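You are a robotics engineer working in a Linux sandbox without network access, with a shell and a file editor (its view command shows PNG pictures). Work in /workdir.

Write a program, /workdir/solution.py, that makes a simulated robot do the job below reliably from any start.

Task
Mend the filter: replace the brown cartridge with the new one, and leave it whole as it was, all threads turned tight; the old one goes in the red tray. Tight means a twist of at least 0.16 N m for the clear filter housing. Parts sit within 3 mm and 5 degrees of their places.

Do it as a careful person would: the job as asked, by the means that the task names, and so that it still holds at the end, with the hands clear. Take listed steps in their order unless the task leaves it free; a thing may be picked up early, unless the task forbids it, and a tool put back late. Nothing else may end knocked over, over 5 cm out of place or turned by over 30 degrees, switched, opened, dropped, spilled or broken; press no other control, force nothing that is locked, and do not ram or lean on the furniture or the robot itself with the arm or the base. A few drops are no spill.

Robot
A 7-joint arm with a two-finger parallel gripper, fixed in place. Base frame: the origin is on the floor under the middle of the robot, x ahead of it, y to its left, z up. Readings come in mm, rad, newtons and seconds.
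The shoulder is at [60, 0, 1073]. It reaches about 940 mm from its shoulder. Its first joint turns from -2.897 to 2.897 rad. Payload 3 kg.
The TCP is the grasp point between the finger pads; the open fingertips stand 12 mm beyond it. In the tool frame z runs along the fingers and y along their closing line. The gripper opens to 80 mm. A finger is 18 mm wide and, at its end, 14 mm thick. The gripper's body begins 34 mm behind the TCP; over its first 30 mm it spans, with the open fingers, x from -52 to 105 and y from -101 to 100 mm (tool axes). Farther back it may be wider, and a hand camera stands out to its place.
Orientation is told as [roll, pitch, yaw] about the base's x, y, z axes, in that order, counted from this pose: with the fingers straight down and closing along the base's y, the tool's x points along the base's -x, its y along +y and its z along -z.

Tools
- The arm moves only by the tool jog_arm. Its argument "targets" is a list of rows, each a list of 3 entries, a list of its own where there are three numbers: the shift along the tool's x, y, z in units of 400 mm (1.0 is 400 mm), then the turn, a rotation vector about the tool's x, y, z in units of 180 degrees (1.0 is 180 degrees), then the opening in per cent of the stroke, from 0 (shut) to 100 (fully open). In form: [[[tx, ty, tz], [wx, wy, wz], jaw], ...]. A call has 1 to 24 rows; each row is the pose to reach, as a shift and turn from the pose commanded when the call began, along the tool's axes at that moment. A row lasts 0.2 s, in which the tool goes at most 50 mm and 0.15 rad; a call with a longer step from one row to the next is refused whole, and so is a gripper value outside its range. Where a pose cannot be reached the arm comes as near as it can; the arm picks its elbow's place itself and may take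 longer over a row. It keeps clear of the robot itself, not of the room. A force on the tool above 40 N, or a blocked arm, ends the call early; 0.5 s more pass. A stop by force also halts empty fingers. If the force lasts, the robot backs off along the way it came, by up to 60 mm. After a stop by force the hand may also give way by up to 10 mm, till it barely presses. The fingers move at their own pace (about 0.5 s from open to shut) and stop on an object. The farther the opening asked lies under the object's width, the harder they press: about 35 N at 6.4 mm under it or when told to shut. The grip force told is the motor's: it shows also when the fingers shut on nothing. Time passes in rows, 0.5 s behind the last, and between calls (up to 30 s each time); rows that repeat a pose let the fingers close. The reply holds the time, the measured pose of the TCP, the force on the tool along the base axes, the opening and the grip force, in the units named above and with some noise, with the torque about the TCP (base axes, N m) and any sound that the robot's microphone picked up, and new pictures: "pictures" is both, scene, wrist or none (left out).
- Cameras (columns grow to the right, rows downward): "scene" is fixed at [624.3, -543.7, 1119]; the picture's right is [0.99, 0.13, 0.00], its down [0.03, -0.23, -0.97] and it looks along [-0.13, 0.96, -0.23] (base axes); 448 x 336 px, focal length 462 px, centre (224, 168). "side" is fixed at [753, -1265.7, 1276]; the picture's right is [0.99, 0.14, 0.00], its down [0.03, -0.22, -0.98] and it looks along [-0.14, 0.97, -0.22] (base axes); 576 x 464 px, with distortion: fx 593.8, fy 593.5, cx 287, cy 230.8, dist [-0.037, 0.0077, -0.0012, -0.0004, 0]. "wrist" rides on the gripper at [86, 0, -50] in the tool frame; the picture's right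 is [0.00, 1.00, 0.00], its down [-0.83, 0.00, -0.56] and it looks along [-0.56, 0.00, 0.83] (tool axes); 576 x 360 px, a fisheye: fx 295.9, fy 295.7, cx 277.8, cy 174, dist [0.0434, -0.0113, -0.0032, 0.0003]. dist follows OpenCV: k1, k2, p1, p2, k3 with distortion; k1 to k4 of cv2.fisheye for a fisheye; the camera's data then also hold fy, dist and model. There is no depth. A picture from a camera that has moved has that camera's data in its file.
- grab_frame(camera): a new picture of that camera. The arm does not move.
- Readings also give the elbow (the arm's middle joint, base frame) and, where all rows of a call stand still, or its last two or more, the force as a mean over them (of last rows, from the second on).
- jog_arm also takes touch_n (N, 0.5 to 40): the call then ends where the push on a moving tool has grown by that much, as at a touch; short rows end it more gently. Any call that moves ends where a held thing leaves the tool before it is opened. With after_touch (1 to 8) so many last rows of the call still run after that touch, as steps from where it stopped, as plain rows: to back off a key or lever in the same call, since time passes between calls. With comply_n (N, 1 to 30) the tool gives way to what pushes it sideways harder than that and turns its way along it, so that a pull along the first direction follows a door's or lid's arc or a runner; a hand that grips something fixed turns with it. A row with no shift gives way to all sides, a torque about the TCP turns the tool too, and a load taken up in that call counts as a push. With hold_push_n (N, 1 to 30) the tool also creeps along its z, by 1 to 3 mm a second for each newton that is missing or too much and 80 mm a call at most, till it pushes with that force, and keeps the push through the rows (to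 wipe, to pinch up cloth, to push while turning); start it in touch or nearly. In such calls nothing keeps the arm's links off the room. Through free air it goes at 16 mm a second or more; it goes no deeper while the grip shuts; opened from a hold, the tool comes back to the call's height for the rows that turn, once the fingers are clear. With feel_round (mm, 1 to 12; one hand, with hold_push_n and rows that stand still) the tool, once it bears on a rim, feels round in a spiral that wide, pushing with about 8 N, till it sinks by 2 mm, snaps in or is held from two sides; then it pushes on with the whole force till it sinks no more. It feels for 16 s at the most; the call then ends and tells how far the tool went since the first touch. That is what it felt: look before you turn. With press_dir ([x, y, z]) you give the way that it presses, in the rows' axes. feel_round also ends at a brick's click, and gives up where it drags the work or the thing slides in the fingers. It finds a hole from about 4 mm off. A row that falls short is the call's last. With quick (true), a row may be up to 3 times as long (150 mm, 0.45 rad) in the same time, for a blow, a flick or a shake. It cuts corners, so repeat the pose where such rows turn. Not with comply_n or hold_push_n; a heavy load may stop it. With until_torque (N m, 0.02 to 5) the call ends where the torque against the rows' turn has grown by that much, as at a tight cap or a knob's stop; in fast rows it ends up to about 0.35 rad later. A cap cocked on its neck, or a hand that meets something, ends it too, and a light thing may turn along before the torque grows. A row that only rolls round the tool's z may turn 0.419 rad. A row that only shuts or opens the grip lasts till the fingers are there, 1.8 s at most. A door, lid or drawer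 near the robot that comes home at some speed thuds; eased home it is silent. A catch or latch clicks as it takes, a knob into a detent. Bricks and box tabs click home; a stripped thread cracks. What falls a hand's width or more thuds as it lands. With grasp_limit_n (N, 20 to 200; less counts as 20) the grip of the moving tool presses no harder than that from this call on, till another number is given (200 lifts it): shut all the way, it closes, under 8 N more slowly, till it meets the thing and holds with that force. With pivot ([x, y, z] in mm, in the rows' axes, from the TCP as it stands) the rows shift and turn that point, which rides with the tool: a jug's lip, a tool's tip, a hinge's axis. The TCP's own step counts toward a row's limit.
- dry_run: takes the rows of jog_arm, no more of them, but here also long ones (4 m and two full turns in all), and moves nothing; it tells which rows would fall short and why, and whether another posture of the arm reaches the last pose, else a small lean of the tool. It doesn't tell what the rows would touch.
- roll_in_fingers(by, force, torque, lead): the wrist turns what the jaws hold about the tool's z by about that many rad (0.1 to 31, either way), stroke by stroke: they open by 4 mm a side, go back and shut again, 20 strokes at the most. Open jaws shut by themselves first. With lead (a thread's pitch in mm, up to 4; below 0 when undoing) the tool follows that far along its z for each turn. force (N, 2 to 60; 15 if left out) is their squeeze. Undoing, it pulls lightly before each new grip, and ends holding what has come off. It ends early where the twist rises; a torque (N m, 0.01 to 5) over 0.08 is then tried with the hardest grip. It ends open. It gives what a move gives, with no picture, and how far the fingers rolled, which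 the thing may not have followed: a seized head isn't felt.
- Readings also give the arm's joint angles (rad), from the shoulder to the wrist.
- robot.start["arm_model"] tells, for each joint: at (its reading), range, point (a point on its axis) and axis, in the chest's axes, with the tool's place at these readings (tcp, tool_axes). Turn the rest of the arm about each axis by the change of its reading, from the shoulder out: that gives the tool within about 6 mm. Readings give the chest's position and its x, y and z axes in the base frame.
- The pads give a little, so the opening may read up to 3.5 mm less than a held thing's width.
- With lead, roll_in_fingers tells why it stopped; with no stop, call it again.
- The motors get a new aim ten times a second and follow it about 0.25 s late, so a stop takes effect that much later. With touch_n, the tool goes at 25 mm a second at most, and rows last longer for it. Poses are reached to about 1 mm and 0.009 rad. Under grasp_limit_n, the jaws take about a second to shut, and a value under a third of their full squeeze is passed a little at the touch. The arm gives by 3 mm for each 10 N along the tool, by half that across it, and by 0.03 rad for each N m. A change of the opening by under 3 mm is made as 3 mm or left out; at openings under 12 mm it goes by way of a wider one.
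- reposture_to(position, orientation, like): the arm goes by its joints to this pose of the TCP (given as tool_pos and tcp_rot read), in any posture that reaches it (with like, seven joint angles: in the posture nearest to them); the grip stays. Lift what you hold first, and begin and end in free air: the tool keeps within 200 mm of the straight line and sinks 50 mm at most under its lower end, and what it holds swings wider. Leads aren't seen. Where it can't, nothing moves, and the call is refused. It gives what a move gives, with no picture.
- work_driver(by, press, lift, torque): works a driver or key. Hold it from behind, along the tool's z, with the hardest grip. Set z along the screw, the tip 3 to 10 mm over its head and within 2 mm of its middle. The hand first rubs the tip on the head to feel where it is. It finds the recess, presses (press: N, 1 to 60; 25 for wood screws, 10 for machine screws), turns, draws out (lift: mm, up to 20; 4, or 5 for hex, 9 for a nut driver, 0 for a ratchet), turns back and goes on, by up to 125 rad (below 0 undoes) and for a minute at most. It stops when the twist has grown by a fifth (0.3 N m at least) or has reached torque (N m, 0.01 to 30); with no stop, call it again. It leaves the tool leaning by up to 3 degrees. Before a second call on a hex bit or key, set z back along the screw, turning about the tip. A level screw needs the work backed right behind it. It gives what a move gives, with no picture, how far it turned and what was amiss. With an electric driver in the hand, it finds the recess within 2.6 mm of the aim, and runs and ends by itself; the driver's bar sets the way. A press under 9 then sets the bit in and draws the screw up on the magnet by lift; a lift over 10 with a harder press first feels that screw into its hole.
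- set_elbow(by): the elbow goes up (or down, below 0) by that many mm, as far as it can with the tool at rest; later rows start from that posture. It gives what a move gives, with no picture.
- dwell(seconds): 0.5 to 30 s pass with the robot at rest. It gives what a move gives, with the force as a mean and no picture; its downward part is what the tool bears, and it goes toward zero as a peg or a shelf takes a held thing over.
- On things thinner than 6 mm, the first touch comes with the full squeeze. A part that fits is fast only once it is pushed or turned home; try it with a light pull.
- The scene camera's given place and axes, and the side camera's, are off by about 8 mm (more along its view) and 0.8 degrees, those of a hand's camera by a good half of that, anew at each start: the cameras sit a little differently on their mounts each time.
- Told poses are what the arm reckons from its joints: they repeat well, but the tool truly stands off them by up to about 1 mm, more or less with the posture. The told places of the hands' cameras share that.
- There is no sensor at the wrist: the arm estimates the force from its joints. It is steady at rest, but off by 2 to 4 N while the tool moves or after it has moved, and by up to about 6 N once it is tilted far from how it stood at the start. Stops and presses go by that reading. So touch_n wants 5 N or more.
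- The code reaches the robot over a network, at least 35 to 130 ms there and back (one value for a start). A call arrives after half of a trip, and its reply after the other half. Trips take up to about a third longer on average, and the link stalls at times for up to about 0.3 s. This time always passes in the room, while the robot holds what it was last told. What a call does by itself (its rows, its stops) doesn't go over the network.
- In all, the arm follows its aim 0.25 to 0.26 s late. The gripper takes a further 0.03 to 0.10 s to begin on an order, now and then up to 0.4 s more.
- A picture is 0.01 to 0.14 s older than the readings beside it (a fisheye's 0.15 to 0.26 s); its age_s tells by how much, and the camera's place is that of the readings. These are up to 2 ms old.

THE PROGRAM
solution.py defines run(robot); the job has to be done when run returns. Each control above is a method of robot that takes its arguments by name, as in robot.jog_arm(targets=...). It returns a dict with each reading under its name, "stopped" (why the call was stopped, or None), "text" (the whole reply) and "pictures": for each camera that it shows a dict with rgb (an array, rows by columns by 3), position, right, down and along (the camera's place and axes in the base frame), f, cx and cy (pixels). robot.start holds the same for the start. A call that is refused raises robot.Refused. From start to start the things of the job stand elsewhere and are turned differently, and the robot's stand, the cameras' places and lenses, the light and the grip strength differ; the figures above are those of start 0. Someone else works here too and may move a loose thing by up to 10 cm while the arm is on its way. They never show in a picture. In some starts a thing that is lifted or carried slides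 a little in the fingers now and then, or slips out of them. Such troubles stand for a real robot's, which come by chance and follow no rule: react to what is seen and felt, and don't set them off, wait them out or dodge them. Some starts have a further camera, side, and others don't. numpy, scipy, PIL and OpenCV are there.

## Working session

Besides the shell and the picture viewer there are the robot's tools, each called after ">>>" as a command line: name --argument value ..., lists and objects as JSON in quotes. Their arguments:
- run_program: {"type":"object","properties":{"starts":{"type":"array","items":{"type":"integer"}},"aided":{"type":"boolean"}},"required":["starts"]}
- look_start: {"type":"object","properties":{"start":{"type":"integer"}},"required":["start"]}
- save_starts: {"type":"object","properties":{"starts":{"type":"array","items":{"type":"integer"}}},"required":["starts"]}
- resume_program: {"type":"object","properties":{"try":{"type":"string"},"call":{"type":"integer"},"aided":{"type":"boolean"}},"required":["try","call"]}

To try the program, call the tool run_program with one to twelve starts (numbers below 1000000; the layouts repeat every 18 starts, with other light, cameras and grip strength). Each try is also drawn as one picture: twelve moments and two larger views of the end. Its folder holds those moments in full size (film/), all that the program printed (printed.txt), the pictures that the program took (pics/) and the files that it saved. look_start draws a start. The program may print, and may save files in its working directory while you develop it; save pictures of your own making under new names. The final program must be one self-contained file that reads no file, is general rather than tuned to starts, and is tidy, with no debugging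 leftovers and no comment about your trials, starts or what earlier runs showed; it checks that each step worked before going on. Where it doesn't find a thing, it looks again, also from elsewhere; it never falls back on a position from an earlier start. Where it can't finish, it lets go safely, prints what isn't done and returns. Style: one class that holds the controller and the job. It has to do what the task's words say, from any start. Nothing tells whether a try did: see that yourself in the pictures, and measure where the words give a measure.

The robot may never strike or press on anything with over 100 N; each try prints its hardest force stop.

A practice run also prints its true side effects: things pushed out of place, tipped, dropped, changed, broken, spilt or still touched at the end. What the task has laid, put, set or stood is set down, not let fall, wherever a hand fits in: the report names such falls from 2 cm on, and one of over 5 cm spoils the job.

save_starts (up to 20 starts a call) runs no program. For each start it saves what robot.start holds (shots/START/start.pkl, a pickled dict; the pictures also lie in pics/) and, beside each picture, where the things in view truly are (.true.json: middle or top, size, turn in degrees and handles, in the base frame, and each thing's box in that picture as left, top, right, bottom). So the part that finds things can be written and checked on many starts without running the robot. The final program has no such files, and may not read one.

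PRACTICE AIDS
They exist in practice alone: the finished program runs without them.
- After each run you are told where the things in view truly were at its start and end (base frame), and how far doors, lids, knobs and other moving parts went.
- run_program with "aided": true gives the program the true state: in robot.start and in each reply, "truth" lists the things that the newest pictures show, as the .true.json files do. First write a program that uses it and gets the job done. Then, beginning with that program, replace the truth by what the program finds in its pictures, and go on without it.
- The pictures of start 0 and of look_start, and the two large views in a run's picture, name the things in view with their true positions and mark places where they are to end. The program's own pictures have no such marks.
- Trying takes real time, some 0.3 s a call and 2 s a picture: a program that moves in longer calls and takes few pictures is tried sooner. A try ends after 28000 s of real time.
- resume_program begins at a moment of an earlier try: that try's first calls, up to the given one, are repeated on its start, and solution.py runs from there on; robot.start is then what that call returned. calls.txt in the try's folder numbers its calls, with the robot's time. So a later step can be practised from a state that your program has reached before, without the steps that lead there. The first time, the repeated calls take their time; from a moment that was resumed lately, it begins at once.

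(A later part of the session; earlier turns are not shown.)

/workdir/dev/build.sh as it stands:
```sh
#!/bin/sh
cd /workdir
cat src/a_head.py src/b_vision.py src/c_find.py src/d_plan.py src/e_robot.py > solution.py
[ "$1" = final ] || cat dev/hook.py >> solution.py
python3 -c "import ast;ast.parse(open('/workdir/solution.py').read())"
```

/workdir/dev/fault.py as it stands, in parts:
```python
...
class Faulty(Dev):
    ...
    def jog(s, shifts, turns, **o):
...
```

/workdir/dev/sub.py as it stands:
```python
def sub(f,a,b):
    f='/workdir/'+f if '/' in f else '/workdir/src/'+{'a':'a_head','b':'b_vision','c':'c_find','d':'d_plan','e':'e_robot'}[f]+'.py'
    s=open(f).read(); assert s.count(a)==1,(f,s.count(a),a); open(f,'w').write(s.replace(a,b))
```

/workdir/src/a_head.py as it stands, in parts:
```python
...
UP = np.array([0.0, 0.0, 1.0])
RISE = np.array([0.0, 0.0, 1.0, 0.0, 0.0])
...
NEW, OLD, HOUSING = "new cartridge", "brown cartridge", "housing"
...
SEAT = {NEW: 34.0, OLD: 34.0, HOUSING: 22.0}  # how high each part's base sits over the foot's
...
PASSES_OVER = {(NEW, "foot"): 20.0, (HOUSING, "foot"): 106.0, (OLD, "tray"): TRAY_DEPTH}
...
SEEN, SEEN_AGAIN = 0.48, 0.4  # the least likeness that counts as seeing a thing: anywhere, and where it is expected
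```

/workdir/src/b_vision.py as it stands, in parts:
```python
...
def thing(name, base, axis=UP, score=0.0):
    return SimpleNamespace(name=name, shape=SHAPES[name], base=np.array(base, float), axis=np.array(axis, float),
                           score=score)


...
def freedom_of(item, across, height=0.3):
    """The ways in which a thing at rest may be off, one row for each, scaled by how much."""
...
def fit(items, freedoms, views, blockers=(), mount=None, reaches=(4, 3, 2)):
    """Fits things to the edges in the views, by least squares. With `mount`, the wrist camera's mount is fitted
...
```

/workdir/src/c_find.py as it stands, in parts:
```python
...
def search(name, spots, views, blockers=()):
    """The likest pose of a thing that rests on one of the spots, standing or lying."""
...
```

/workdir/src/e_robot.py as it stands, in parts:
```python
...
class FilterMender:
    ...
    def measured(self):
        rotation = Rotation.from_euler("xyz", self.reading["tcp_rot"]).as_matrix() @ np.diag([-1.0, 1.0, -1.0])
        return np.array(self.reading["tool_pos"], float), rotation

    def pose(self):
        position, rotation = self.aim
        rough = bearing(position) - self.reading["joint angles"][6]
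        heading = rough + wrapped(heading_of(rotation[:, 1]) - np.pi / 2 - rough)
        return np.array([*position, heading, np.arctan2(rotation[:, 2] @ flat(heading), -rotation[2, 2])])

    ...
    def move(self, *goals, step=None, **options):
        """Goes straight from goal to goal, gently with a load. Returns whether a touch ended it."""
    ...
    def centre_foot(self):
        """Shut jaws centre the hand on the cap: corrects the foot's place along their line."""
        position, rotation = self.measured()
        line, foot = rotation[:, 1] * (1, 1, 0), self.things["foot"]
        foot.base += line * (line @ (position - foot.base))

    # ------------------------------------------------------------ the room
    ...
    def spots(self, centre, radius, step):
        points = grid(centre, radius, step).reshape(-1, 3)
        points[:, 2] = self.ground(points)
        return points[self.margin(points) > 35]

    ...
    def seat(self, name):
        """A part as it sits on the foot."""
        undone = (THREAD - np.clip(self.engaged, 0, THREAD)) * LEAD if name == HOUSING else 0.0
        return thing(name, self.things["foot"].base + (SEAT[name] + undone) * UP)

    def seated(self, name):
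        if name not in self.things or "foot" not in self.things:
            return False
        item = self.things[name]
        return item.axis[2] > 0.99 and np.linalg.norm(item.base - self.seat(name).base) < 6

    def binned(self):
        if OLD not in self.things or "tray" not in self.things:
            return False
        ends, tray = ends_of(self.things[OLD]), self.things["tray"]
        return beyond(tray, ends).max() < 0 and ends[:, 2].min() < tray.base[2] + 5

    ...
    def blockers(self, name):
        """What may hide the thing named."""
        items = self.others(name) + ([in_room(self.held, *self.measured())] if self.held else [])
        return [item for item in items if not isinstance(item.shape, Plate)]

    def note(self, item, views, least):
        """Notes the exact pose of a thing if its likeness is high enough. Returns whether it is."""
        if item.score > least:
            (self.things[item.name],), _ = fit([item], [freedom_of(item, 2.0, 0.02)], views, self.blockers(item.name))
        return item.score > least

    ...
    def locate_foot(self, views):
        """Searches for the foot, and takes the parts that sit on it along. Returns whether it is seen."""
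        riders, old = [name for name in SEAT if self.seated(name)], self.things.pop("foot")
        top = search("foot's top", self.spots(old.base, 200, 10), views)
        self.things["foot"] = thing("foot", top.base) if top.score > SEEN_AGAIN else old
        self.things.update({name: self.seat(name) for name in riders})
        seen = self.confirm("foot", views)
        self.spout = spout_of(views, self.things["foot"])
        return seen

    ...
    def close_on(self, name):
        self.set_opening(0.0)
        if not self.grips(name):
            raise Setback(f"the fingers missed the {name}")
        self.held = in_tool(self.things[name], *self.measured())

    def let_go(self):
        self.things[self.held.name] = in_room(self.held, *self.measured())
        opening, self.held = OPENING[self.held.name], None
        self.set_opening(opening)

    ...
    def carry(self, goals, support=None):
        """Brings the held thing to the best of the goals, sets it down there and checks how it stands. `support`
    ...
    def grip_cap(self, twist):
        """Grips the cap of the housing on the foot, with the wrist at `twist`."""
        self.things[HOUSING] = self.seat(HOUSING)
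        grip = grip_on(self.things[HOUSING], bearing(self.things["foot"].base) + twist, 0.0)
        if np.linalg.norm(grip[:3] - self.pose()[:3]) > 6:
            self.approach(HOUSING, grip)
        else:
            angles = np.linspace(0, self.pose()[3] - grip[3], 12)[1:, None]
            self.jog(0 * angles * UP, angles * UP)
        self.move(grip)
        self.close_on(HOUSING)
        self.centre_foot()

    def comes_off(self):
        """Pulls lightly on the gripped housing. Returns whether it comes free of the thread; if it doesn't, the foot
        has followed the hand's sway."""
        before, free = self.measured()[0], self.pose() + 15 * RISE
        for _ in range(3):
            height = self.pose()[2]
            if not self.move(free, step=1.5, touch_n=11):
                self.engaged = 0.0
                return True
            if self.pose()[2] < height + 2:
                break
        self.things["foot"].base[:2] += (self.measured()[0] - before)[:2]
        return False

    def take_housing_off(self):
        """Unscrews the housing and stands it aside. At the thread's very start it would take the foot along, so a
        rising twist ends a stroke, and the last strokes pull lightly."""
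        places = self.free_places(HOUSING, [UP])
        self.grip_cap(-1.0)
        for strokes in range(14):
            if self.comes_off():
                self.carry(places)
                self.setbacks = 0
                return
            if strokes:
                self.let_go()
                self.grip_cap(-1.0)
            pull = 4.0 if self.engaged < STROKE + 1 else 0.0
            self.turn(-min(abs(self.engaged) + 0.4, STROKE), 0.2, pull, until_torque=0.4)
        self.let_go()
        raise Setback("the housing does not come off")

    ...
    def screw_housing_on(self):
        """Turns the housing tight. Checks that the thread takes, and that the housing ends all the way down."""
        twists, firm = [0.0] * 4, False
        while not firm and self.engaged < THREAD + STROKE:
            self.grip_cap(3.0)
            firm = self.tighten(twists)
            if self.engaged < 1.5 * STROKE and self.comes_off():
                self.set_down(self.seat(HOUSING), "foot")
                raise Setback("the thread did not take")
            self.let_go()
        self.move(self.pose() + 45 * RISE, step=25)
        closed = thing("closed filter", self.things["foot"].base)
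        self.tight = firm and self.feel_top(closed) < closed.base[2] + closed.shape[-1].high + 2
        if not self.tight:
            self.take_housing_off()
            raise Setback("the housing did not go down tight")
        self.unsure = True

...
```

View /workdir/runs/056_start1054/film.png

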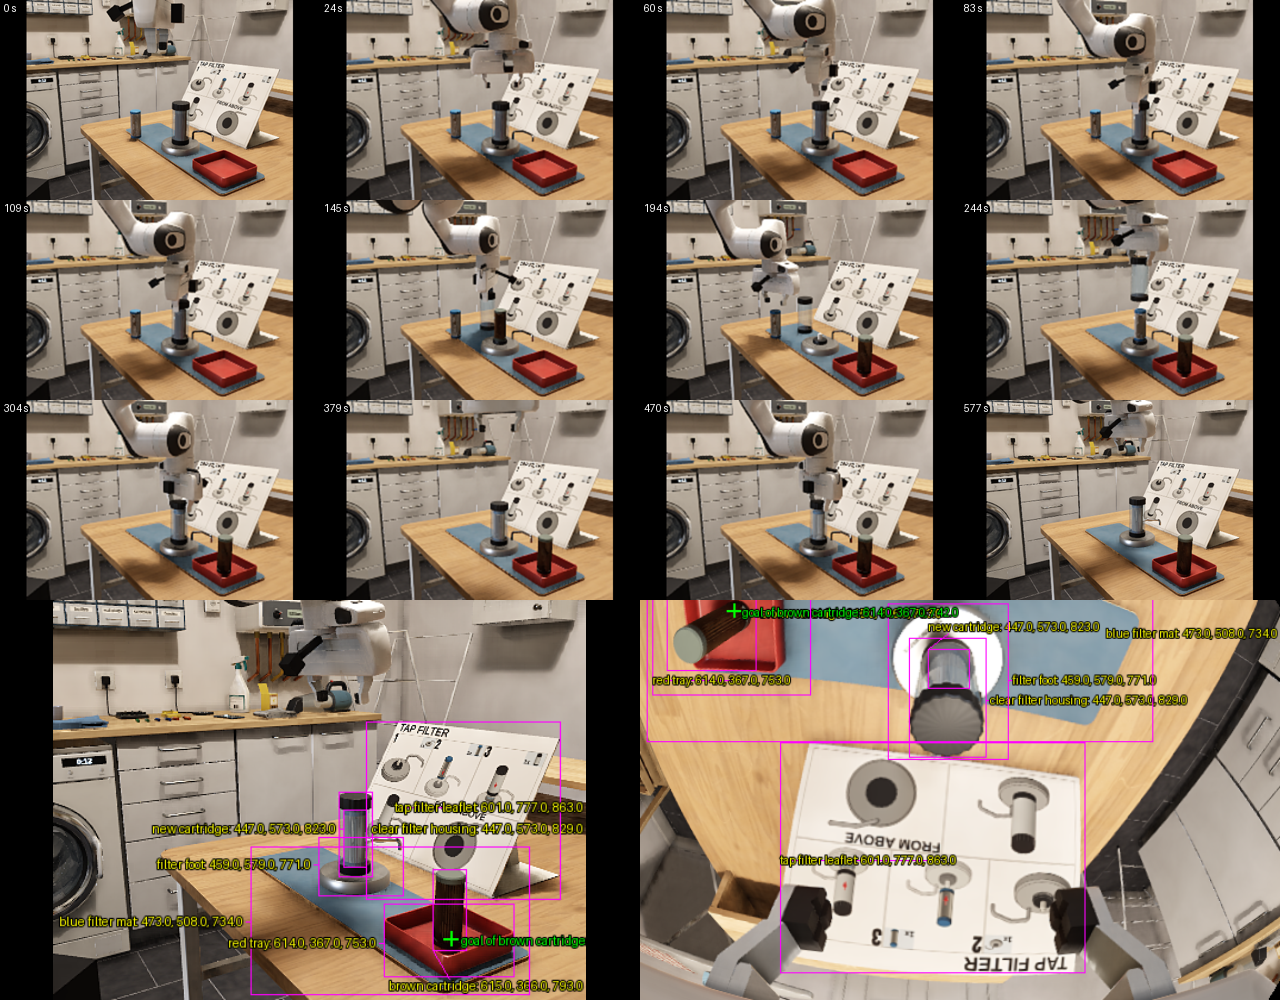

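```bash
cd /workdir && awk '/> take_housing_off cpu 28/{f=1} f' runs/056_start1054/trace.txt | sed 's/ q \[.*elb \[[^]]*\]//' | cut -c1-190 | sed -n 10,52p; echo; awk '/> take_housing_off/{f=1} f' runs/056_start1054/trace.txt | sed 's/ q \[.*elb \[[^]]*\]//' | cut -c1-170 | sed -n 13,50p
```

```text
  #239 t428.4 n1  [464.5, 499.1, 886.8] [0.005, 0.002, -0.108] F [0.2, -0.5, 1.7] Tz 0.05 w 80.1  
  #240 pic 33
   note True p33 housing [464.59 498.88 829.93] [0. 0. 1.] 0.92 true [466.0, 500.0, 830.0] tilt 0 yaw -37.0
  #241 t429.5 n2 {'touch_n': 9} [464.5, 499.0, 885.8] [-0.002, -0.002, -0.115] F [1.0, -0.5, 0.9] Tz 0.12 w 80.1  
  #242 t430.5 n2  [463.8, 497.9, 885.8] [-0.002, -0.002, -0.115] F [1.0, 0.0, 0.2] Tz 0.04 w 80.1  
  #243 t431.9 n3  [463.7, 499.5, 886.1] [0.0, -0.002, -0.107] F [1.3, 4.4, 0.4] Tz -0.14 w 57.4  
  #244 t433.7 n12 {'touch_n': 11} [463.6, 499.4, 886.1] [0.0, -0.002, -0.105] F [1.3, 3.1, 1.3] Tz -0.19 w 57.4 stopped in row 6: the force on the tool changed by as much a 
  #245 t439.1 n22 {'until_torque': 0.4} [464.8, 499.6, 888.4] [0.0, 0.0, -2.391] F [5.6, 5.6, -1.9] Tz -0.2 w 57.4  
  #246 t440.9 n12 {'touch_n': 11} [464.8, 499.6, 888.3] [0.0, -0.002, -2.387] F [4.5, 5.7, -1.9] Tz 0.04 w 57.4 stopped in row 6: the force on the tool changed by as much a 
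  #247 t442.7 n3  [465.0, 499.9, 888.2] [0.0, -0.004, -2.384] F [0.5, -0.1, 0.0] Tz -0.11 w 80.1  
  #248 t445.6 n11  [463.5, 498.5, 889.3] [-0.002, 0.0, -0.124] F [0.6, -1.1, -0.1] Tz -0.03 w 80.1  
  #249 t446.6 n2  [463.5, 497.8, 889.1] [-0.002, 0.0, -0.113] F [0.2, -0.5, 0.5] Tz -0.1 w 80.1  
  #250 t448.0 n3  [463.7, 498.6, 889.2] [-0.002, 0.0, -0.111] F [0.8, 1.6, 2.0] Tz -0.22 w 57.7  
  #251 t453.0 n22 {'until_torque': 0.4} [464.3, 498.8, 891.1] [0.0, -0.003, -2.39] F [4.0, 3.1, -0.9] Tz -0.02 w 57.7  
  #252 t454.9 n12 {'touch_n': 11} [463.9, 498.7, 891.1] [0.0, -0.002, -2.382] F [4.3, 3.6, -0.6] Tz -0.2 w 57.7 stopped in row 7: the force on the tool changed by as much a 
  #253 t456.7 n3  [464.0, 498.9, 891.1] [0.0, -0.004, -2.381] F [0.2, -0.2, 1.2] Tz -0.21 w 79.8  
  #254 t459.5 n11  [462.9, 497.7, 891.4] [0.007, -0.002, -0.129] F [0.1, -0.4, 0.0] Tz 0.03 w 79.8  
  #255 t460.5 n2  [463.5, 497.7, 890.3] [0.0, 0.002, -0.107] F [1.2, -1.2, 0.0] Tz -0.05 w 79.8  
  #256 t461.9 n3  [463.3, 498.4, 890.5] [0.0, 0.0, -0.107] F [0.7, 2.3, 0.2] Tz -0.01 w 58.1  
  #257 t469.7 n22 {'until_torque': 0.4} [463.7, 498.5, 892.5] [0.002, -0.003, -2.391] F [-0.2, -0.2, -0.1] Tz -0.06 w 58.1  
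  #258 t471.4 n12 {'touch_n': 11} [463.7, 498.5, 892.5] [0.002, -0.003, -2.393] F [-0.1, -0.4, -1.7] Tz -0.09 w 58.1 stopped in row 5: the force on the tool changed by as much a 
  #259 t472.8 n3  [463.6, 498.5, 892.4] [0.002, -0.003, -2.393] F [0.1, -0.7, -0.6] Tz -0.11 w 80.1  
  #260 t475.6 n11  [464.2, 498.3, 893.2] [0.003, 0.0, -0.116] F [1.1, -0.8, -0.5] Tz 0.08 w 80.1  
  #261 t476.5 n2  [463.0, 498.0, 892.3] [0.003, 0.0, -0.106] F [0.2, -1.3, -0.4] Tz 0.08 w 80.1  
  #262 t478.4 n3  [463.0, 498.3, 892.5] [0.003, -0.002, -0.105] F [0.2, 1.8, -0.8] Tz 0.03 w 57.7  
  #263 t486.2 n22 {'until_torque': 0.4} [464.0, 498.5, 894.0] [0.004, -0.002, -2.389] F [4.8, 2.3, 0.0] Tz -0.1 w 57.7  
  #264 t488.1 n12 {'touch_n': 11} [463.5, 498.5, 894.0] [0.004, -0.002, -2.384] F [2.2, 1.7, -0.6] Tz -0.07 w 57.7 stopped in row 6: the force on the tool changed by as much a 
  #265 t489.5 n3  [463.2, 498.0, 895.1] [-0.005, 0.002, -2.384] F [-0.5, -1.5, 0.5] Tz -0.11 w 79.8  
  #266 t492.3 n11  [463.4, 498.0, 895.3] [0.003, 0.002, -0.117] F [1.2, 0.7, 0.4] Tz -0.05 w 79.8  
  #267 t493.3 n2  [462.9, 498.3, 894.2] [0.004, 0.002, -0.112] F [0.5, 0.1, -0.2] Tz -0.06 w 79.8  
  #268 t494.7 n3  [462.9, 498.3, 894.3] [0.004, 0.002, -0.112] F [0.6, -0.2, -0.3] Tz -0.07 w 57.0  
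  #269 t499.1 n19 {'until_torque': 0.4} [463.2, 498.1, 898.9] [0.0, 0.002, -3.113] F [1.7, -0.4, -0.5] Tz 0.05 w 57.0  
  #270 t502.1 n12 {'touch_n': 11} [463.3, 497.2, 914.8] [0.0, 0.0, -3.113] F [-0.1, 0.3, -1.1] Tz -0.12 w 57.0  
> carry cpu 28
  #271 t507.6 n22  [387.6, 572.8, 915.4] [0.002, 0.004, -3.089] F [2.5, -2.3, 0.2] Tz -0.13 w 55.3  
  #272 t510.7 n17  [340.8, 619.9, 889.8] [0.0, 0.001, -3.072] F [0.9, -0.4, 1.0] Tz -0.16 w 0.0 stopped in row 12: the held thing left the tool; the command 
!! Setback: the housing slipped out of the fingers.
> review cpu 28
  #273 t512.1 n3  [340.9, 619.9, 889.6] [0.0, 0.001, -3.074] F [0.7, -1.3, -0.3] Tz -0.12 w 24.1  
  #274 t513.2 n3  [341.1, 619.3, 953.8] [0.0, 0.001, -3.074] F [-0.3, 0.2, 1.6] Tz -0.18 w 24.1  
  #275 t518.3 n22  [456.2, 384.2, 1133.1] [-0.002, 0.07, 1.356] F [1.2, -0.6, 0.5] Tz -0.06 w 79.4  
  #276 t519.2 n2  [460.8, 375.9, 1133.0] [-0.002, 0.07, 1.29] F [0.4, 0.1, 0.9] Tz -0.02 w 79.4  
  #277 t520.0 n1  [460.8, 375.9, 1133.0] [-0.002, 0.072, 1.29] F [0.4, 0.3, 0.9] Tz -0.02 w 79.4  

  #36 t67.5 n2  [468.2, 503.3, 886.2] [0.0, -0.002, -0.105] F [-0.9, 0.5, 0.5] Tz 0.0 w 80.1  
  #37 t68.9 n3  [468.3, 505.5, 886.5] [-0.004, -0.002, -0.103] F [3.7, 6.8, -0.3] Tz -0.03 w 57.4  
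  #38 t70.7 n12 {'touch_n': 11} [468.1, 505.3, 886.5] [-0.003, -0.002, -0.101] F [0.9, 4.4, 0.5] Tz -0.2 w 57.4 stopped in row 6: the force on the tool changed by as much
  #39 t75.7 n22 {'until_torque': 0.4} [468.7, 505.4, 888.3] [-0.002, -0.004, -2.394] F [3.0, 4.4, 0.6] Tz -0.12 w 57.4  
  #40 t77.3 n12 {'touch_n': 11} [468.4, 505.1, 888.4] [-0.002, -0.002, -2.393] F [4.2, 5.8, -3.9] Tz -0.15 w 57.4 stopped in row 5: the force on the tool changed by as mu
  #41 t79.1 n3  [468.6, 505.3, 888.3] [-0.002, -0.004, -2.394] F [0.0, -0.1, 0.0] Tz -0.25 w 79.4  
  #42 t81.9 n11  [467.7, 504.4, 889.7] [0.003, 0.002, -0.112] F [-0.3, -0.6, -0.3] Tz -0.3 w 79.4  
  #43 t82.9 n2  [468.0, 502.9, 888.4] [0.004, 0.002, -0.105] F [-0.5, 0.1, 0.5] Tz -0.16 w 79.4  
  #44 t84.3 n3  [468.0, 505.0, 888.6] [0.0, 0.0, -0.103] F [0.4, 2.4, -0.4] Tz -0.15 w 57.0  
  #45 t89.3 n22 {'until_torque': 0.4} [468.1, 504.5, 890.4] [0.002, -0.002, -2.386] F [-0.2, 3.4, 0.5] Tz -0.09 w 57.0  
  #46 t91.0 n12 {'touch_n': 11} [468.0, 504.5, 890.4] [0.002, -0.002, -2.386] F [0.0, 1.2, 0.0] Tz -0.06 w 57.0 stopped in row 6: the force on the tool changed by as much
  #47 t92.4 n3  [468.1, 503.4, 890.5] [0.002, -0.002, -2.386] F [-0.4, -0.2, -0.8] Tz 0.01 w 79.8  
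  #48 t95.2 n11  [468.2, 503.7, 891.2] [-0.003, -0.002, -0.122] F [0.4, -0.2, 0.2] Tz -0.27 w 79.8  
  #49 t96.2 n2  [467.8, 504.6, 890.5] [0.004, 0.002, -0.107] F [-0.2, -0.4, -0.5] Tz -0.08 w 79.8  
  #50 t97.6 n3  [467.8, 504.8, 890.5] [0.004, 0.002, -0.107] F [-0.2, -0.4, -0.6] Tz -0.05 w 57.4  
  #51 t103.0 n22 {'until_torque': 0.4} [468.0, 504.5, 892.6] [0.004, -0.004, -2.386] F [-0.6, 0.5, 0.9] Tz 0.0 w 57.0  
  #52 t104.7 n12 {'touch_n': 11} [468.0, 504.5, 892.6] [0.004, -0.004, -2.386] F [-0.2, 0.5, 0.1] Tz -0.02 w 57.0 stopped in row 6: the force on the tool changed by as mu
  #53 t106.1 n3  [468.0, 504.4, 892.6] [-0.004, 0.0, -2.386] F [-0.8, 0.3, 0.3] Tz -0.08 w 80.1  
  #54 t109.0 n11  [467.8, 504.2, 892.8] [0.002, -0.001, -0.117] F [-0.7, 1.0, 0.0] Tz -0.13 w 80.1  
  #55 t110.0 n2  [467.8, 504.2, 892.5] [0.002, -0.002, -0.112] F [-0.3, 0.6, 0.5] Tz -0.09 w 80.1  
  #56 t111.3 n3  [468.9, 504.5, 892.7] [0.004, -0.002, -0.105] F [-0.6, -0.1, 0.1] Tz 0.03 w 57.7  
  #57 t118.7 n22 {'until_torque': 0.4} [467.9, 503.8, 894.7] [0.004, -0.003, -2.389] F [-3.8, -2.9, 0.9] Tz -0.24 w 57.7  
  #58 t120.5 n12 {'touch_n': 11} [467.9, 503.8, 894.7] [0.004, -0.003, -2.387] F [-1.5, -1.2, -1.4] Tz -0.17 w 57.7 stopped in row 6: the force on the tool changed by as 
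  #59 t121.9 n3  [468.5, 504.8, 894.8] [-0.004, 0.001, -2.388] F [0.9, -1.0, 0.4] Tz -0.11 w 79.8  
  #60 t124.7 n11  [469.4, 504.3, 894.8] [0.009, 0.004, -0.12] F [0.8, 0.5, 1.7] Tz -0.23 w 79.8  
  #61 t125.7 n2  [468.6, 505.1, 893.7] [0.0, 0.0, -0.105] F [0.1, -0.5, 0.3] Tz -0.16 w 79.8  
  #62 t127.1 n3  [468.4, 504.7, 893.8] [0.002, -0.002, -0.106] F [0.0, -0.7, 0.3] Tz -0.24 w 57.7  
  #63 t131.5 n19 {'until_torque': 0.4} [468.2, 504.4, 900.0] [-0.005, -0.002, 3.138] F [0.1, 0.6, -1.6] Tz -0.11 w 57.7  
  #64 t134.4 n12 {'touch_n': 11} [468.2, 504.8, 914.6] [0.002, 0.0, -3.14] F [0.3, -0.1, -1.8] Tz -0.04 w 57.7  
> carry cpu 14
  #65 t139.6 n22  [428.3, 576.3, 1018.2] [0.003, 0.0, 3.135] F [0.4, -0.3, -0.9] Tz 0.03 w 58.1  
  #66 t144.6 n22  [399.5, 627.1, 890.0] [0.002, 0.0, 3.115] F [0.0, -0.3, -1.4] Tz -0.01 w 58.1  
  #67 t145.9 n4  [382.4, 657.5, 890.3] [0.002, -0.002, 3.117] F [0.2, 0.1, -1.2] Tz -0.19 w 58.1  
  #68 t146.7 n1  [382.4, 657.4, 890.4] [0.002, -0.002, 3.117] F [0.3, 0.1, -1.3] Tz -0.19 w 58.1  
  #69 pic 9
   held p9 housing [  0.15  -0.61 125.66] [-0.  0. -1.] -> [  0.15  -0.61 125.66] [-0.  0. -1.] [382.31 657.77 834.24] true [384.0, 658.0, 834.0] tilt 0 yaw -24.0
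  #70 t148.1 n2  [382.4, 657.4, 890.4] [0.002, -0.002, 3.117] F [0.4, 0.3, -1.3] Tz -0.18 w 58.1  
  #71 t149.9 n6 {'touch_n': 7} [382.6, 657.2, 872.2] [0.002, -0.002, 3.117] F [-0.8, -0.7, -0.6] Tz 0.0 w 58.1  
```

```bash
cd /workdir/dev && python3 - <<'EOF'
from sub import sub
sub('e','''        position, rotation = self.measured()
        line, foot = rotation[:, 1] * (1, 1, 0), self.things["foot"]
        foot.base += line * (line @ (position - foot.base))
''','''        position, rotation = self.measured()
        line = rotation[:, 1] * (1, 1, 0)
        self.shift_foot(line * (line @ (position - self.things["foot"].base)))
''')
sub('e','''    def binned(self):
''','''    def shift_foot(self, shift):
        """Corrects the place of the foot, and of the parts that sit on it."""
        for name in [*filter(self.seated, SEAT), "foot"]:
            self.things[name].base = self.things[name].base + shift

    def binned(self):
''')
sub('e','''            (self.things[item.name],), _ = fit([item], [freedom_of(item, 2.0, 0.02)], views, self.blockers(item.name))
''','''            (item,), _ = fit([item], [freedom_of(item, 2.0, 0.02)], views, self.blockers(item.name))
            if item.name == "foot":
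                self.shift_foot(item.base - self.things["foot"].base)
            self.things[item.name] = item
''')
sub('e','''        """Searches for the foot, and takes the parts that sit on it along. Returns whether it is seen."""
        riders, old = [name for name in SEAT if self.seated(name)], self.things.pop("foot")
        top = search("foot's top", self.spots(old.base, 200, 10), views)
        self.things["foot"] = thing("foot", top.base) if top.score > SEEN_AGAIN else old
        self.things.update({name: self.seat(name) for name in riders})
''','''        """Searches for the foot around its last place. Returns whether it is seen."""
        foot = self.things.pop("foot")
        top = search("foot's top", self.spots(foot.base, 200, 10), views)
        self.things["foot"] = foot
        if top.score > SEEN_AGAIN:
            self.shift_foot(top.base - foot.base)
''')
sub('e','''            self.jog(0 * angles * UP, angles * UP)
        self.move(grip)
        self.close_on(HOUSING)
        self.centre_foot()
''','''            self.jog(0 * angles * UP, angles * UP)
            self.move(grip)
        self.close_on(HOUSING)
        self.centre_foot()

    def feel_cap(self, twist):
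        """Grips the cap at `twist` and lets go. A grip crosswise to that then holds it by its very middle."""
        self.grip_cap(twist)
        self.let_go()
''')
sub('e','''        self.things["foot"].base[:2] += (self.measured()[0] - before)[:2]
''','''        self.shift_foot((self.measured()[0] - before) * (1, 1, 0))
''')
sub('e','''        self.grip_cap(-1.0)
        for strokes in range(14):
            if self.comes_off():
                self.carry(places)
''','''        self.feel_cap(-1.0 + np.pi / 2)
        self.grip_cap(-1.0)
        for strokes in range(14):
            if self.comes_off():
                self.move(self.pose() + PASSES_OVER[HOUSING, "foot"] * RISE)
                self.carry(places)
''')
sub('e','''        twists, firm = [0.0] * 4, False
''','''        twists, firm = [0.0] * 4, False
        self.feel_cap(3.0 - np.pi / 2)
''')
EOF
cd /workdir; awk 'length>120' src/*.py; cat dev/fault.py; dev/build.sh
```

```text
# ======== dev fault injection
class Faulty(Dev):
    def __init__(s, robot):
        super().__init__(robot)
        rng = np.random.default_rng(int(np.asarray(robot.start['pictures']['wrist']['rgb']).sum()))
        s.rng = rng
        kind = KINDS[rng.integers(len(KINDS))]
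        s.fault = (kind, int(rng.integers(5, 34 if 'housing' in kind else 22))); s.rows = 0; s.phase = None
        print('FAULT', s.fault)
    def take_housing_off(s):
        s.phase = 'housing off'; s.shift(HOUSING, 'filter'); return super().take_housing_off()
    def bin_old(s):
        s.phase = 'old'; s.shift('tray', 'tray'); return super().bin_old()
    def fit_part(s, name):
        s.phase = 'new' if name == NEW else 'housing on'
        s.shift(name, name); s.shift('foot', 'foot ' + name); return super().fit_part(name)
    def shift(s, name, key):
        if s.fault and s.fault[0] == 'move ' + key:
            s.fault = None; d = s.rng.uniform(40, 100) * flat(s.rng.uniform(0, 6.28))
            names = [name] if 'f' not in key[0] else ['foot'] + [n for n in SEAT if s.seated(n)]
            for n in names: s.things[n].base = s.things[n].base + d
            print('SHIFTED', names, d)
    def jog(s, shifts, turns, **o):
        if s.fault and s.fault[0] == s.phase and s.held and not o and np.abs(shifts[-1]).max() > 8:
            s.rows += len(shifts)
            if s.rows > s.fault[1]:
                k = max(1, len(shifts) - (s.rows - s.fault[1])); s.fault = None
                super().jog(shifts[:k], turns[:k])
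                print('DROP', s.held.name, in_room(s.held, *s.measured()).base - s.things['foot'].base)
                s.robot.jog_arm(targets=[[[0, 0, 0], [0, 0, 0], 100]] * 3)
                s.stay(4)
        return super().jog(shifts, turns, **o)
Dev = Faulty
```

>>> run_program --starts '[1054,14,239,12]' --aided true

```text
start 1054: the program ran to its end; ended at 397 s after 225 calls; force stops 0; side effects: none; picture: runs/057_start1054/film.png
truly, at the start (base frame, mm): new cartridge middle [289.0, 578.0, 789.0], turned -26.0 degrees; clear filter housing middle [470.0, 506.0, 830.0], turned -45.0 degrees; brown cartridge middle [470.0, 506.0, 823.0], turned -45.0 degrees; red tray top [615.0, 368.0, 742.0], turned -45.0 degrees; red tray middle [615.0, 368.0, 753.0], turned -45.0 degrees; filter foot middle [482.0, 500.0, 771.0], turned -45.0 degrees
truly, at the end (base frame, mm): new cartridge middle [470.0, 504.0, 823.0], turned -30.0 degrees; clear filter housing middle [470.0, 505.0, 830.0], turned -10.0 degrees; brown cartridge middle [616.0, 367.0, 793.0], turned -48.0 degrees; red tray top [615.0, 367.0, 742.0], turned -45.0 degrees; filter foot middle [482.0, 499.0, 771.0], turned -45.0 degrees; blue filter mat middle [474.0, 509.0, 734.0], turned -45.0 degrees
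The filter is mended.
END t=397 calls=225 pics=28 cpu=18

start 14: the program ran to its end; ended at 496 s after 285 calls; force stops 0; side effects: none; picture: runs/057_start14/film.png
truly, at the start (base frame, mm): new cartridge middle [548.0, 141.0, 750.0], turned -89.0 degrees; clear filter housing middle [690.0, -75.0, 830.0], turned -90.0 degrees; brown cartridge middle [690.0, -75.0, 823.0], turned -90.0 degrees; red tray top [695.0, -275.0, 742.0], turned -90.0 degrees; filter foot middle [695.0, -87.0, 771.0], turned -90.0 degrees; blue filter mat middle [695.0, -75.0, 734.0], turned -90.0 degrees
truly, at the end (base frame, mm): new cartridge middle [691.0, -74.0, 823.0], turned 114.0 degrees; clear filter housing middle [690.0, -74.0, 830.0], turned -75.0 degrees; brown cartridge middle [695.0, -274.0, 793.0], turned -92.0 degrees; red tray top [695.0, -274.0, 742.0], turned -90.0 degrees; filter foot middle [695.0, -87.0, 771.0], turned -91.0 degrees; blue filter mat middle [695.0, -74.0, 734.0], turned -90.0 degrees
Setback: the housing slipped out of the fingers.
The filter is mended.
END t=496 calls=285 pics=40 cpu=30

start 239: the program ran to its end; ended at 383 s after 223 calls; force stops 0; side effects: none; picture: runs/057_start239/film.png
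truly, at the start (base frame, mm): new cartridge middle [381.0, 586.0, 789.0], turned -99.0 degrees; clear filter housing middle [541.0, 435.0, 830.0], turned -45.0 degrees; brown cartridge middle [541.0, 435.0, 823.0], turned -45.0 degrees; red tray top [686.0, 297.0, 742.0], turned -45.0 degrees; filter foot middle [553.0, 429.0, 771.0], turned -45.0 degrees; blue filter mat middle [544.0, 438.0, 734.0], turned -45.0 degrees
truly, at the end (base frame, mm): new cartridge middle [541.0, 436.0, 823.0], turned -104.0 degrees; clear filter housing middle [541.0, 435.0, 830.0], turned -24.0 degrees; brown cartridge middle [685.0, 296.0, 793.0], turned -47.0 degrees; red tray top [686.0, 297.0, 742.0], turned -45.0 degrees; filter foot middle [553.0, 429.0, 771.0], turned -46.0 degrees; blue filter mat middle [544.0, 439.0, 734.0], turned -45.0 degrees
The filter is mended.
END t=383 calls=223 pics=28 cpu=17

start 12: the program ran to its end; ended at 417 s after 245 calls; force stops 0; side effects: none; picture: runs/057_start12/film.png
truly, at the start (base frame, mm): new cartridge middle [386.0, 653.0, 789.0], turned 16.0 degrees; clear filter housing middle [576.0, 541.0, 830.0], turned -45.0 degrees; brown cartridge middle [576.0, 541.0, 823.0], turned -45.0 degrees; red tray top [721.0, 403.0, 742.0], turned -45.0 degrees
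truly, at the end (base frame, mm): new cartridge middle [576.0, 541.0, 823.0], turned 127.0 degrees; clear filter housing middle [576.0, 540.0, 830.0], turned -76.0 degrees; brown cartridge middle [722.0, 403.0, 793.0], turned -46.0 degrees; red tray top [721.0, 403.0, 742.0], turned -45.0 degrees; filter foot middle [588.0, 534.0, 771.0], turned -46.0 degrees; blue filter mat middle [580.0, 544.0, 734.0], turned -45.0 degrees
The filter is mended.
END t=417 calls=245 pics=28 cpu=17
```

```bash
cd /workdir && ls -la . src dev && wc -l src/*.py && cat dev/build.sh && ls runs | tail -15
```

```text
.:
total 128
drwxr-xr-x   9 agent agent  4096 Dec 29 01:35 .
drwxr-xr-x  22 root  root   4096 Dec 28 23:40 ..
drwxr-xr-x   2 agent agent  4096 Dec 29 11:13 dev
drwxr-xr-x   2 agent agent  4096 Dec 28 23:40 pics
drwxr-xr-x 215 agent agent 12288 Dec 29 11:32 runs
drwxr-xr-x 139 agent agent  4096 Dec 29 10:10 shots
-rw-r--r--   1 agent agent 85005 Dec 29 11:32 solution.py
drwxr-xr-x   2 agent agent  4096 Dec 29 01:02 src
drwxr-xr-x   2 agent agent  4096 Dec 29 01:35 src_v1
drwxr-xr-x   3 agent agent  4096 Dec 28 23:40 start0

dev:
total 69236
drwxr-xr-x 2 agent agent     4096 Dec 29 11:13 .
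drwxr-xr-x 9 agent agent     4096 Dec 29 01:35 ..
-rw-r--r-- 1 agent agent     1534 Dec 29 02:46 appr.py
-rw-r--r-- 1 agent agent     2250 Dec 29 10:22 b238.py
-rw-r--r-- 1 agent agent     3625 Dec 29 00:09 base.py
-rw-r--r-- 1 agent agent   211568 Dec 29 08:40 bend.npy
-rw-r--r-- 1 agent agent     1127 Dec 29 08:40 bendfit.py
-rw-r--r-- 1 agent agent     1245 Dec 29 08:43 bendfit2.py
-rwxr-xr-x 1 agent agent      235 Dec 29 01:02 build.sh
-rw-r--r-- 1 agent agent  1351994 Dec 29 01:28 c.png
-rw-r--r-- 1 agent agent      938 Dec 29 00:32 cam.py
-rw-r--r-- 1 agent agent      628 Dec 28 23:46 e1.py
-rw-r--r-- 1 agent agent      633 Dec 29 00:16 e10.py
-rw-r--r-- 1 agent agent      879 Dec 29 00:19 e11.py
-rw-r--r-- 1 agent agent      809 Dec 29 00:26 e12.py
-rw-r--r-- 1 agent agent     1291 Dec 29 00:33 e13.py
-rw-r--r-- 1 agent agent      530 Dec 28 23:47 e2.py
-rw-r--r-- 1 agent agent      563 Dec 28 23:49 e3.py
-rw-r--r-- 1 agent agent      420 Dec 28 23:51 e4.py
-rw-r--r-- 1 agent agent     1089 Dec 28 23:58 e5.py
-rw-r--r-- 1 agent agent     1152 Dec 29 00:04 e6.py
-rw-r--r-- 1 agent agent      125 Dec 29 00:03 e7.py
-rw-r--r-- 1 agent agent     1018 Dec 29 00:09 e8.py
-rw-r--r-- 1 agent agent     1644 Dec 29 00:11 e9.py
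-rw-r--r-- 1 agent agent    12330 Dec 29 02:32 ed1.py
-rw-r--r-- 1 agent agent     1420 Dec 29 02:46 ed2.py
-rw-r--r-- 1 agent agent     2199 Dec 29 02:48 ed3.py
-rw-r--r-- 1 agent agent     1344 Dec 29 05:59 ed4.py
-rw-r--r-- 1 agent agent     2201 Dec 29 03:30 ends.py
-rw-r--r-- 1 agent agent     2580 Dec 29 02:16 exp1.py
-rw-r--r-- 1 agent agent      812 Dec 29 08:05 exp_head.py
-rw-r--r-- 1 agent agent      537 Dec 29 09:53 expo.py
-rw-r--r-- 1 agent agent     1021 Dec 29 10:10 expo2.py
-rw-r--r-- 1 agent agent     1787 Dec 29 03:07 fault.py
-rw-r--r-- 1 agent agent     1064 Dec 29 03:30 fp.py
-rw-r--r-- 1 agent agent     1596 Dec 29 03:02 gb.py
-rw-r--r-- 1 agent agent     2353 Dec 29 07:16 gully.py
-rw-r--r-- 1 agent agent 51881439 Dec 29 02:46 held.pkl
-rw-r--r-- 1 agent agent      796 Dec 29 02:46 heldset.py
-rw-r--r-- 1 agent agent     3838 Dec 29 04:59 hook.py
-rw-r--r-- 1 agent agent     8896 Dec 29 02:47 ih1.txt
-rw-r--r-- 1 agent agent     1470 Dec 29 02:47 inhand.py
-rw-r--r-- 1 agent agent     1066 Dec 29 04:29 land.py
-rw-r--r-- 1 agent agent     1095 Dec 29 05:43 lay.py
-rw-r--r-- 1 agent agent    30321 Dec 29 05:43 layouts.pkl
-rw-r--r-- 1 agent agent     1791 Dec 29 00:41 lib.py
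-rw-r--r-- 1 agent agent      698 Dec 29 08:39 lying.py
-rw-r--r-- 1 agent agent  1295880 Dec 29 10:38 m.png
-rw-r--r-- 1 agent agent  3018115 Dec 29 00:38 m1.png
-rw-r--r-- 1 agent agent   442770 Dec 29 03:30 m_hou.png
-rw-r--r-- 1 agent agent   441832 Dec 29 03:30 m_new.png
-rw-r--r-- 1 agent agent  2495976 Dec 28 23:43 m_scene0.png
-rw-r--r-- 1 agent agent  2450218 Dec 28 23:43 m_scene1.png
-rw-r--r-- 1 agent agent  3062602 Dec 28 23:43 m_wrist0.png
-rw-r--r-- 1 agent agent  3029893 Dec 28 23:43 m_wrist1.png
-rw-r--r-- 1 agent agent      985 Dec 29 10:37 mat2.py
-rw-r--r-- 1 agent agent     1839 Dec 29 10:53 mat3.py
-rw-r--r-- 1 agent agent      878 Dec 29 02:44 matchk.py
-rw-r--r-- 1 agent agent    11088 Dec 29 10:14 matsc.npy
-rw-r--r-- 1 agent agent     1228 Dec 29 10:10 matsc.py
-rw-r--r-- 1 agent agent    12184 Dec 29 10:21 matsc2.npy
-rw-r--r-- 1 agent agent      999 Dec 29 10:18 matsc2.py
-rw-r--r-- 1 agent agent     1749 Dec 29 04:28 mc.py
-rw-r--r-- 1 agent agent     1527 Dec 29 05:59 mc2.py
-rw-r--r-- 1 agent agent     2371 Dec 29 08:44 mc3.py
-rw-r--r-- 1 agent agent      794 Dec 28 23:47 mont.py
-rw-r--r-- 1 agent agent      752 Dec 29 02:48 moves.py
-rw-r--r-- 1 agent agent     1048 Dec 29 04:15 p2.py
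-rw-r--r-- 1 agent agent      418 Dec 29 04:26 p3.py
-rw-r--r-- 1 agent agent     1467 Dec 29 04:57 p4.py
-rw-r--r-- 1 agent agent     1099 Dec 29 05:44 p5.py
-rw-r--r-- 1 agent agent     1710 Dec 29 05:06 p6.py
-rw-r--r-- 1 agent agent      632 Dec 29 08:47 p7.py
-rw-r--r-- 1 agent agent      967 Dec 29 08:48 p8.py
-rw-r--r-- 1 agent agent      381 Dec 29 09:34 p9.py
-rw-r--r-- 1 agent agent     1007 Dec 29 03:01 park.py
-rw-r--r-- 1 agent agent      478 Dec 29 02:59 plan.py
-rwxr-xr-x 1 agent agent      114 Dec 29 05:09 res.sh
-rw-r--r-- 1 agent agent      861 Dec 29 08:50 resume.py
-rw-r--r-- 1 agent agent      486 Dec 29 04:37 roller.py
-rw-r--r-- 1 agent agent      673 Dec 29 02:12 show.py
-rw-r--r-- 1 agent agent     1186 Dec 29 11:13 side.py
-rw-r--r-- 1 agent agent      949 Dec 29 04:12 slips.py
-rw-r--r-- 1 agent agent     1219 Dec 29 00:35 stats.py
-rw-r--r-- 1 agent agent      243 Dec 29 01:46 sub.py
-rw-r--r-- 1 agent agent     1569 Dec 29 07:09 swivel.py
-rw-r--r-- 1 agent agent      742 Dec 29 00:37 t1.py
-rw-r--r-- 1 agent agent      497 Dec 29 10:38 t168.py
-rw-r--r-- 1 agent agent      592 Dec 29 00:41 t2.py
-rw-r--r-- 1 agent agent    12518 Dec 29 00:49 t3.pkl
-rw-r--r-- 1 agent agent     2802 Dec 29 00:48 t3.py
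-rw-r--r-- 1 agent agent    10880 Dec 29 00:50 t4.pkl
-rw-r--r-- 1 agent agent     1672 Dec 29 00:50 t4.py
-rw-r--r-- 1 agent agent      502 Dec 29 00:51 t5.py
-rw-r--r-- 1 agent agent    11725 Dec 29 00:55 t6.pkl
-rw-r--r-- 1 agent agent     2564 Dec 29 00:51 t6.py
-rw-r--r-- 1 agent agent      415 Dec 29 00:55 t7.py
-rw-r--r-- 1 agent agent      912 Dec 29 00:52 t8.py
-rw-r--r-- 1 agent agent     1013 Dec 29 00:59 t9.py
-rw-r--r-- 1 agent agent    16761 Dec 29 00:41 truth.json
-rw-r--r-- 1 agent agent   699986 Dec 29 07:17 tz.pkl
-rw-r--r-- 1 agent agent     1311 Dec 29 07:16 tz.py
-rw-r--r-- 1 agent agent     2139 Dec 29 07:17 tz2.py
-rw-r--r-- 1 agent agent     1261 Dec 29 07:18 tz3.py
-rw-r--r-- 1 agent agent      537 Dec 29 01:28 z1.py

src:
total 96
drwxr-xr-x 2 agent agent  4096 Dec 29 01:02 .
drwxr-xr-x 9 agent agent  4096 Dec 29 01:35 ..
-rw-r--r-- 1 agent agent  4464 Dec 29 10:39 a_head.py
-rw-r--r-- 1 agent agent 18291 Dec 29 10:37 b_vision.py
-rw-r--r-- 1 agent agent  6459 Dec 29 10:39 c_find.py
-rw-r--r-- 1 agent agent  7613 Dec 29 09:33 d_plan.py
-rw-r--r-- 1 agent agent 44340 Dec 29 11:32 e_robot.py
   86 src/a_head.py
  368 src/b_vision.py
  120 src/c_find.py
  160 src/d_plan.py
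  851 src/e_robot.py
 1585 total
#!/bin/sh
cd /workdir
cat src/a_head.py src/b_vision.py src/c_find.py src/d_plan.py src/e_robot.py > solution.py
[ "$1" = final ] || cat dev/hook.py >> solution.py
python3 -c "import ast;ast.parse(open('/workdir/solution.py').read())"
054_start238
055_start1001
055_start1054
055_start238
055_start25
056_start1054
056_start14
056_start222
056_start239
056_start241
056_start247
057_start1054
057_start12
057_start14
057_start239
```

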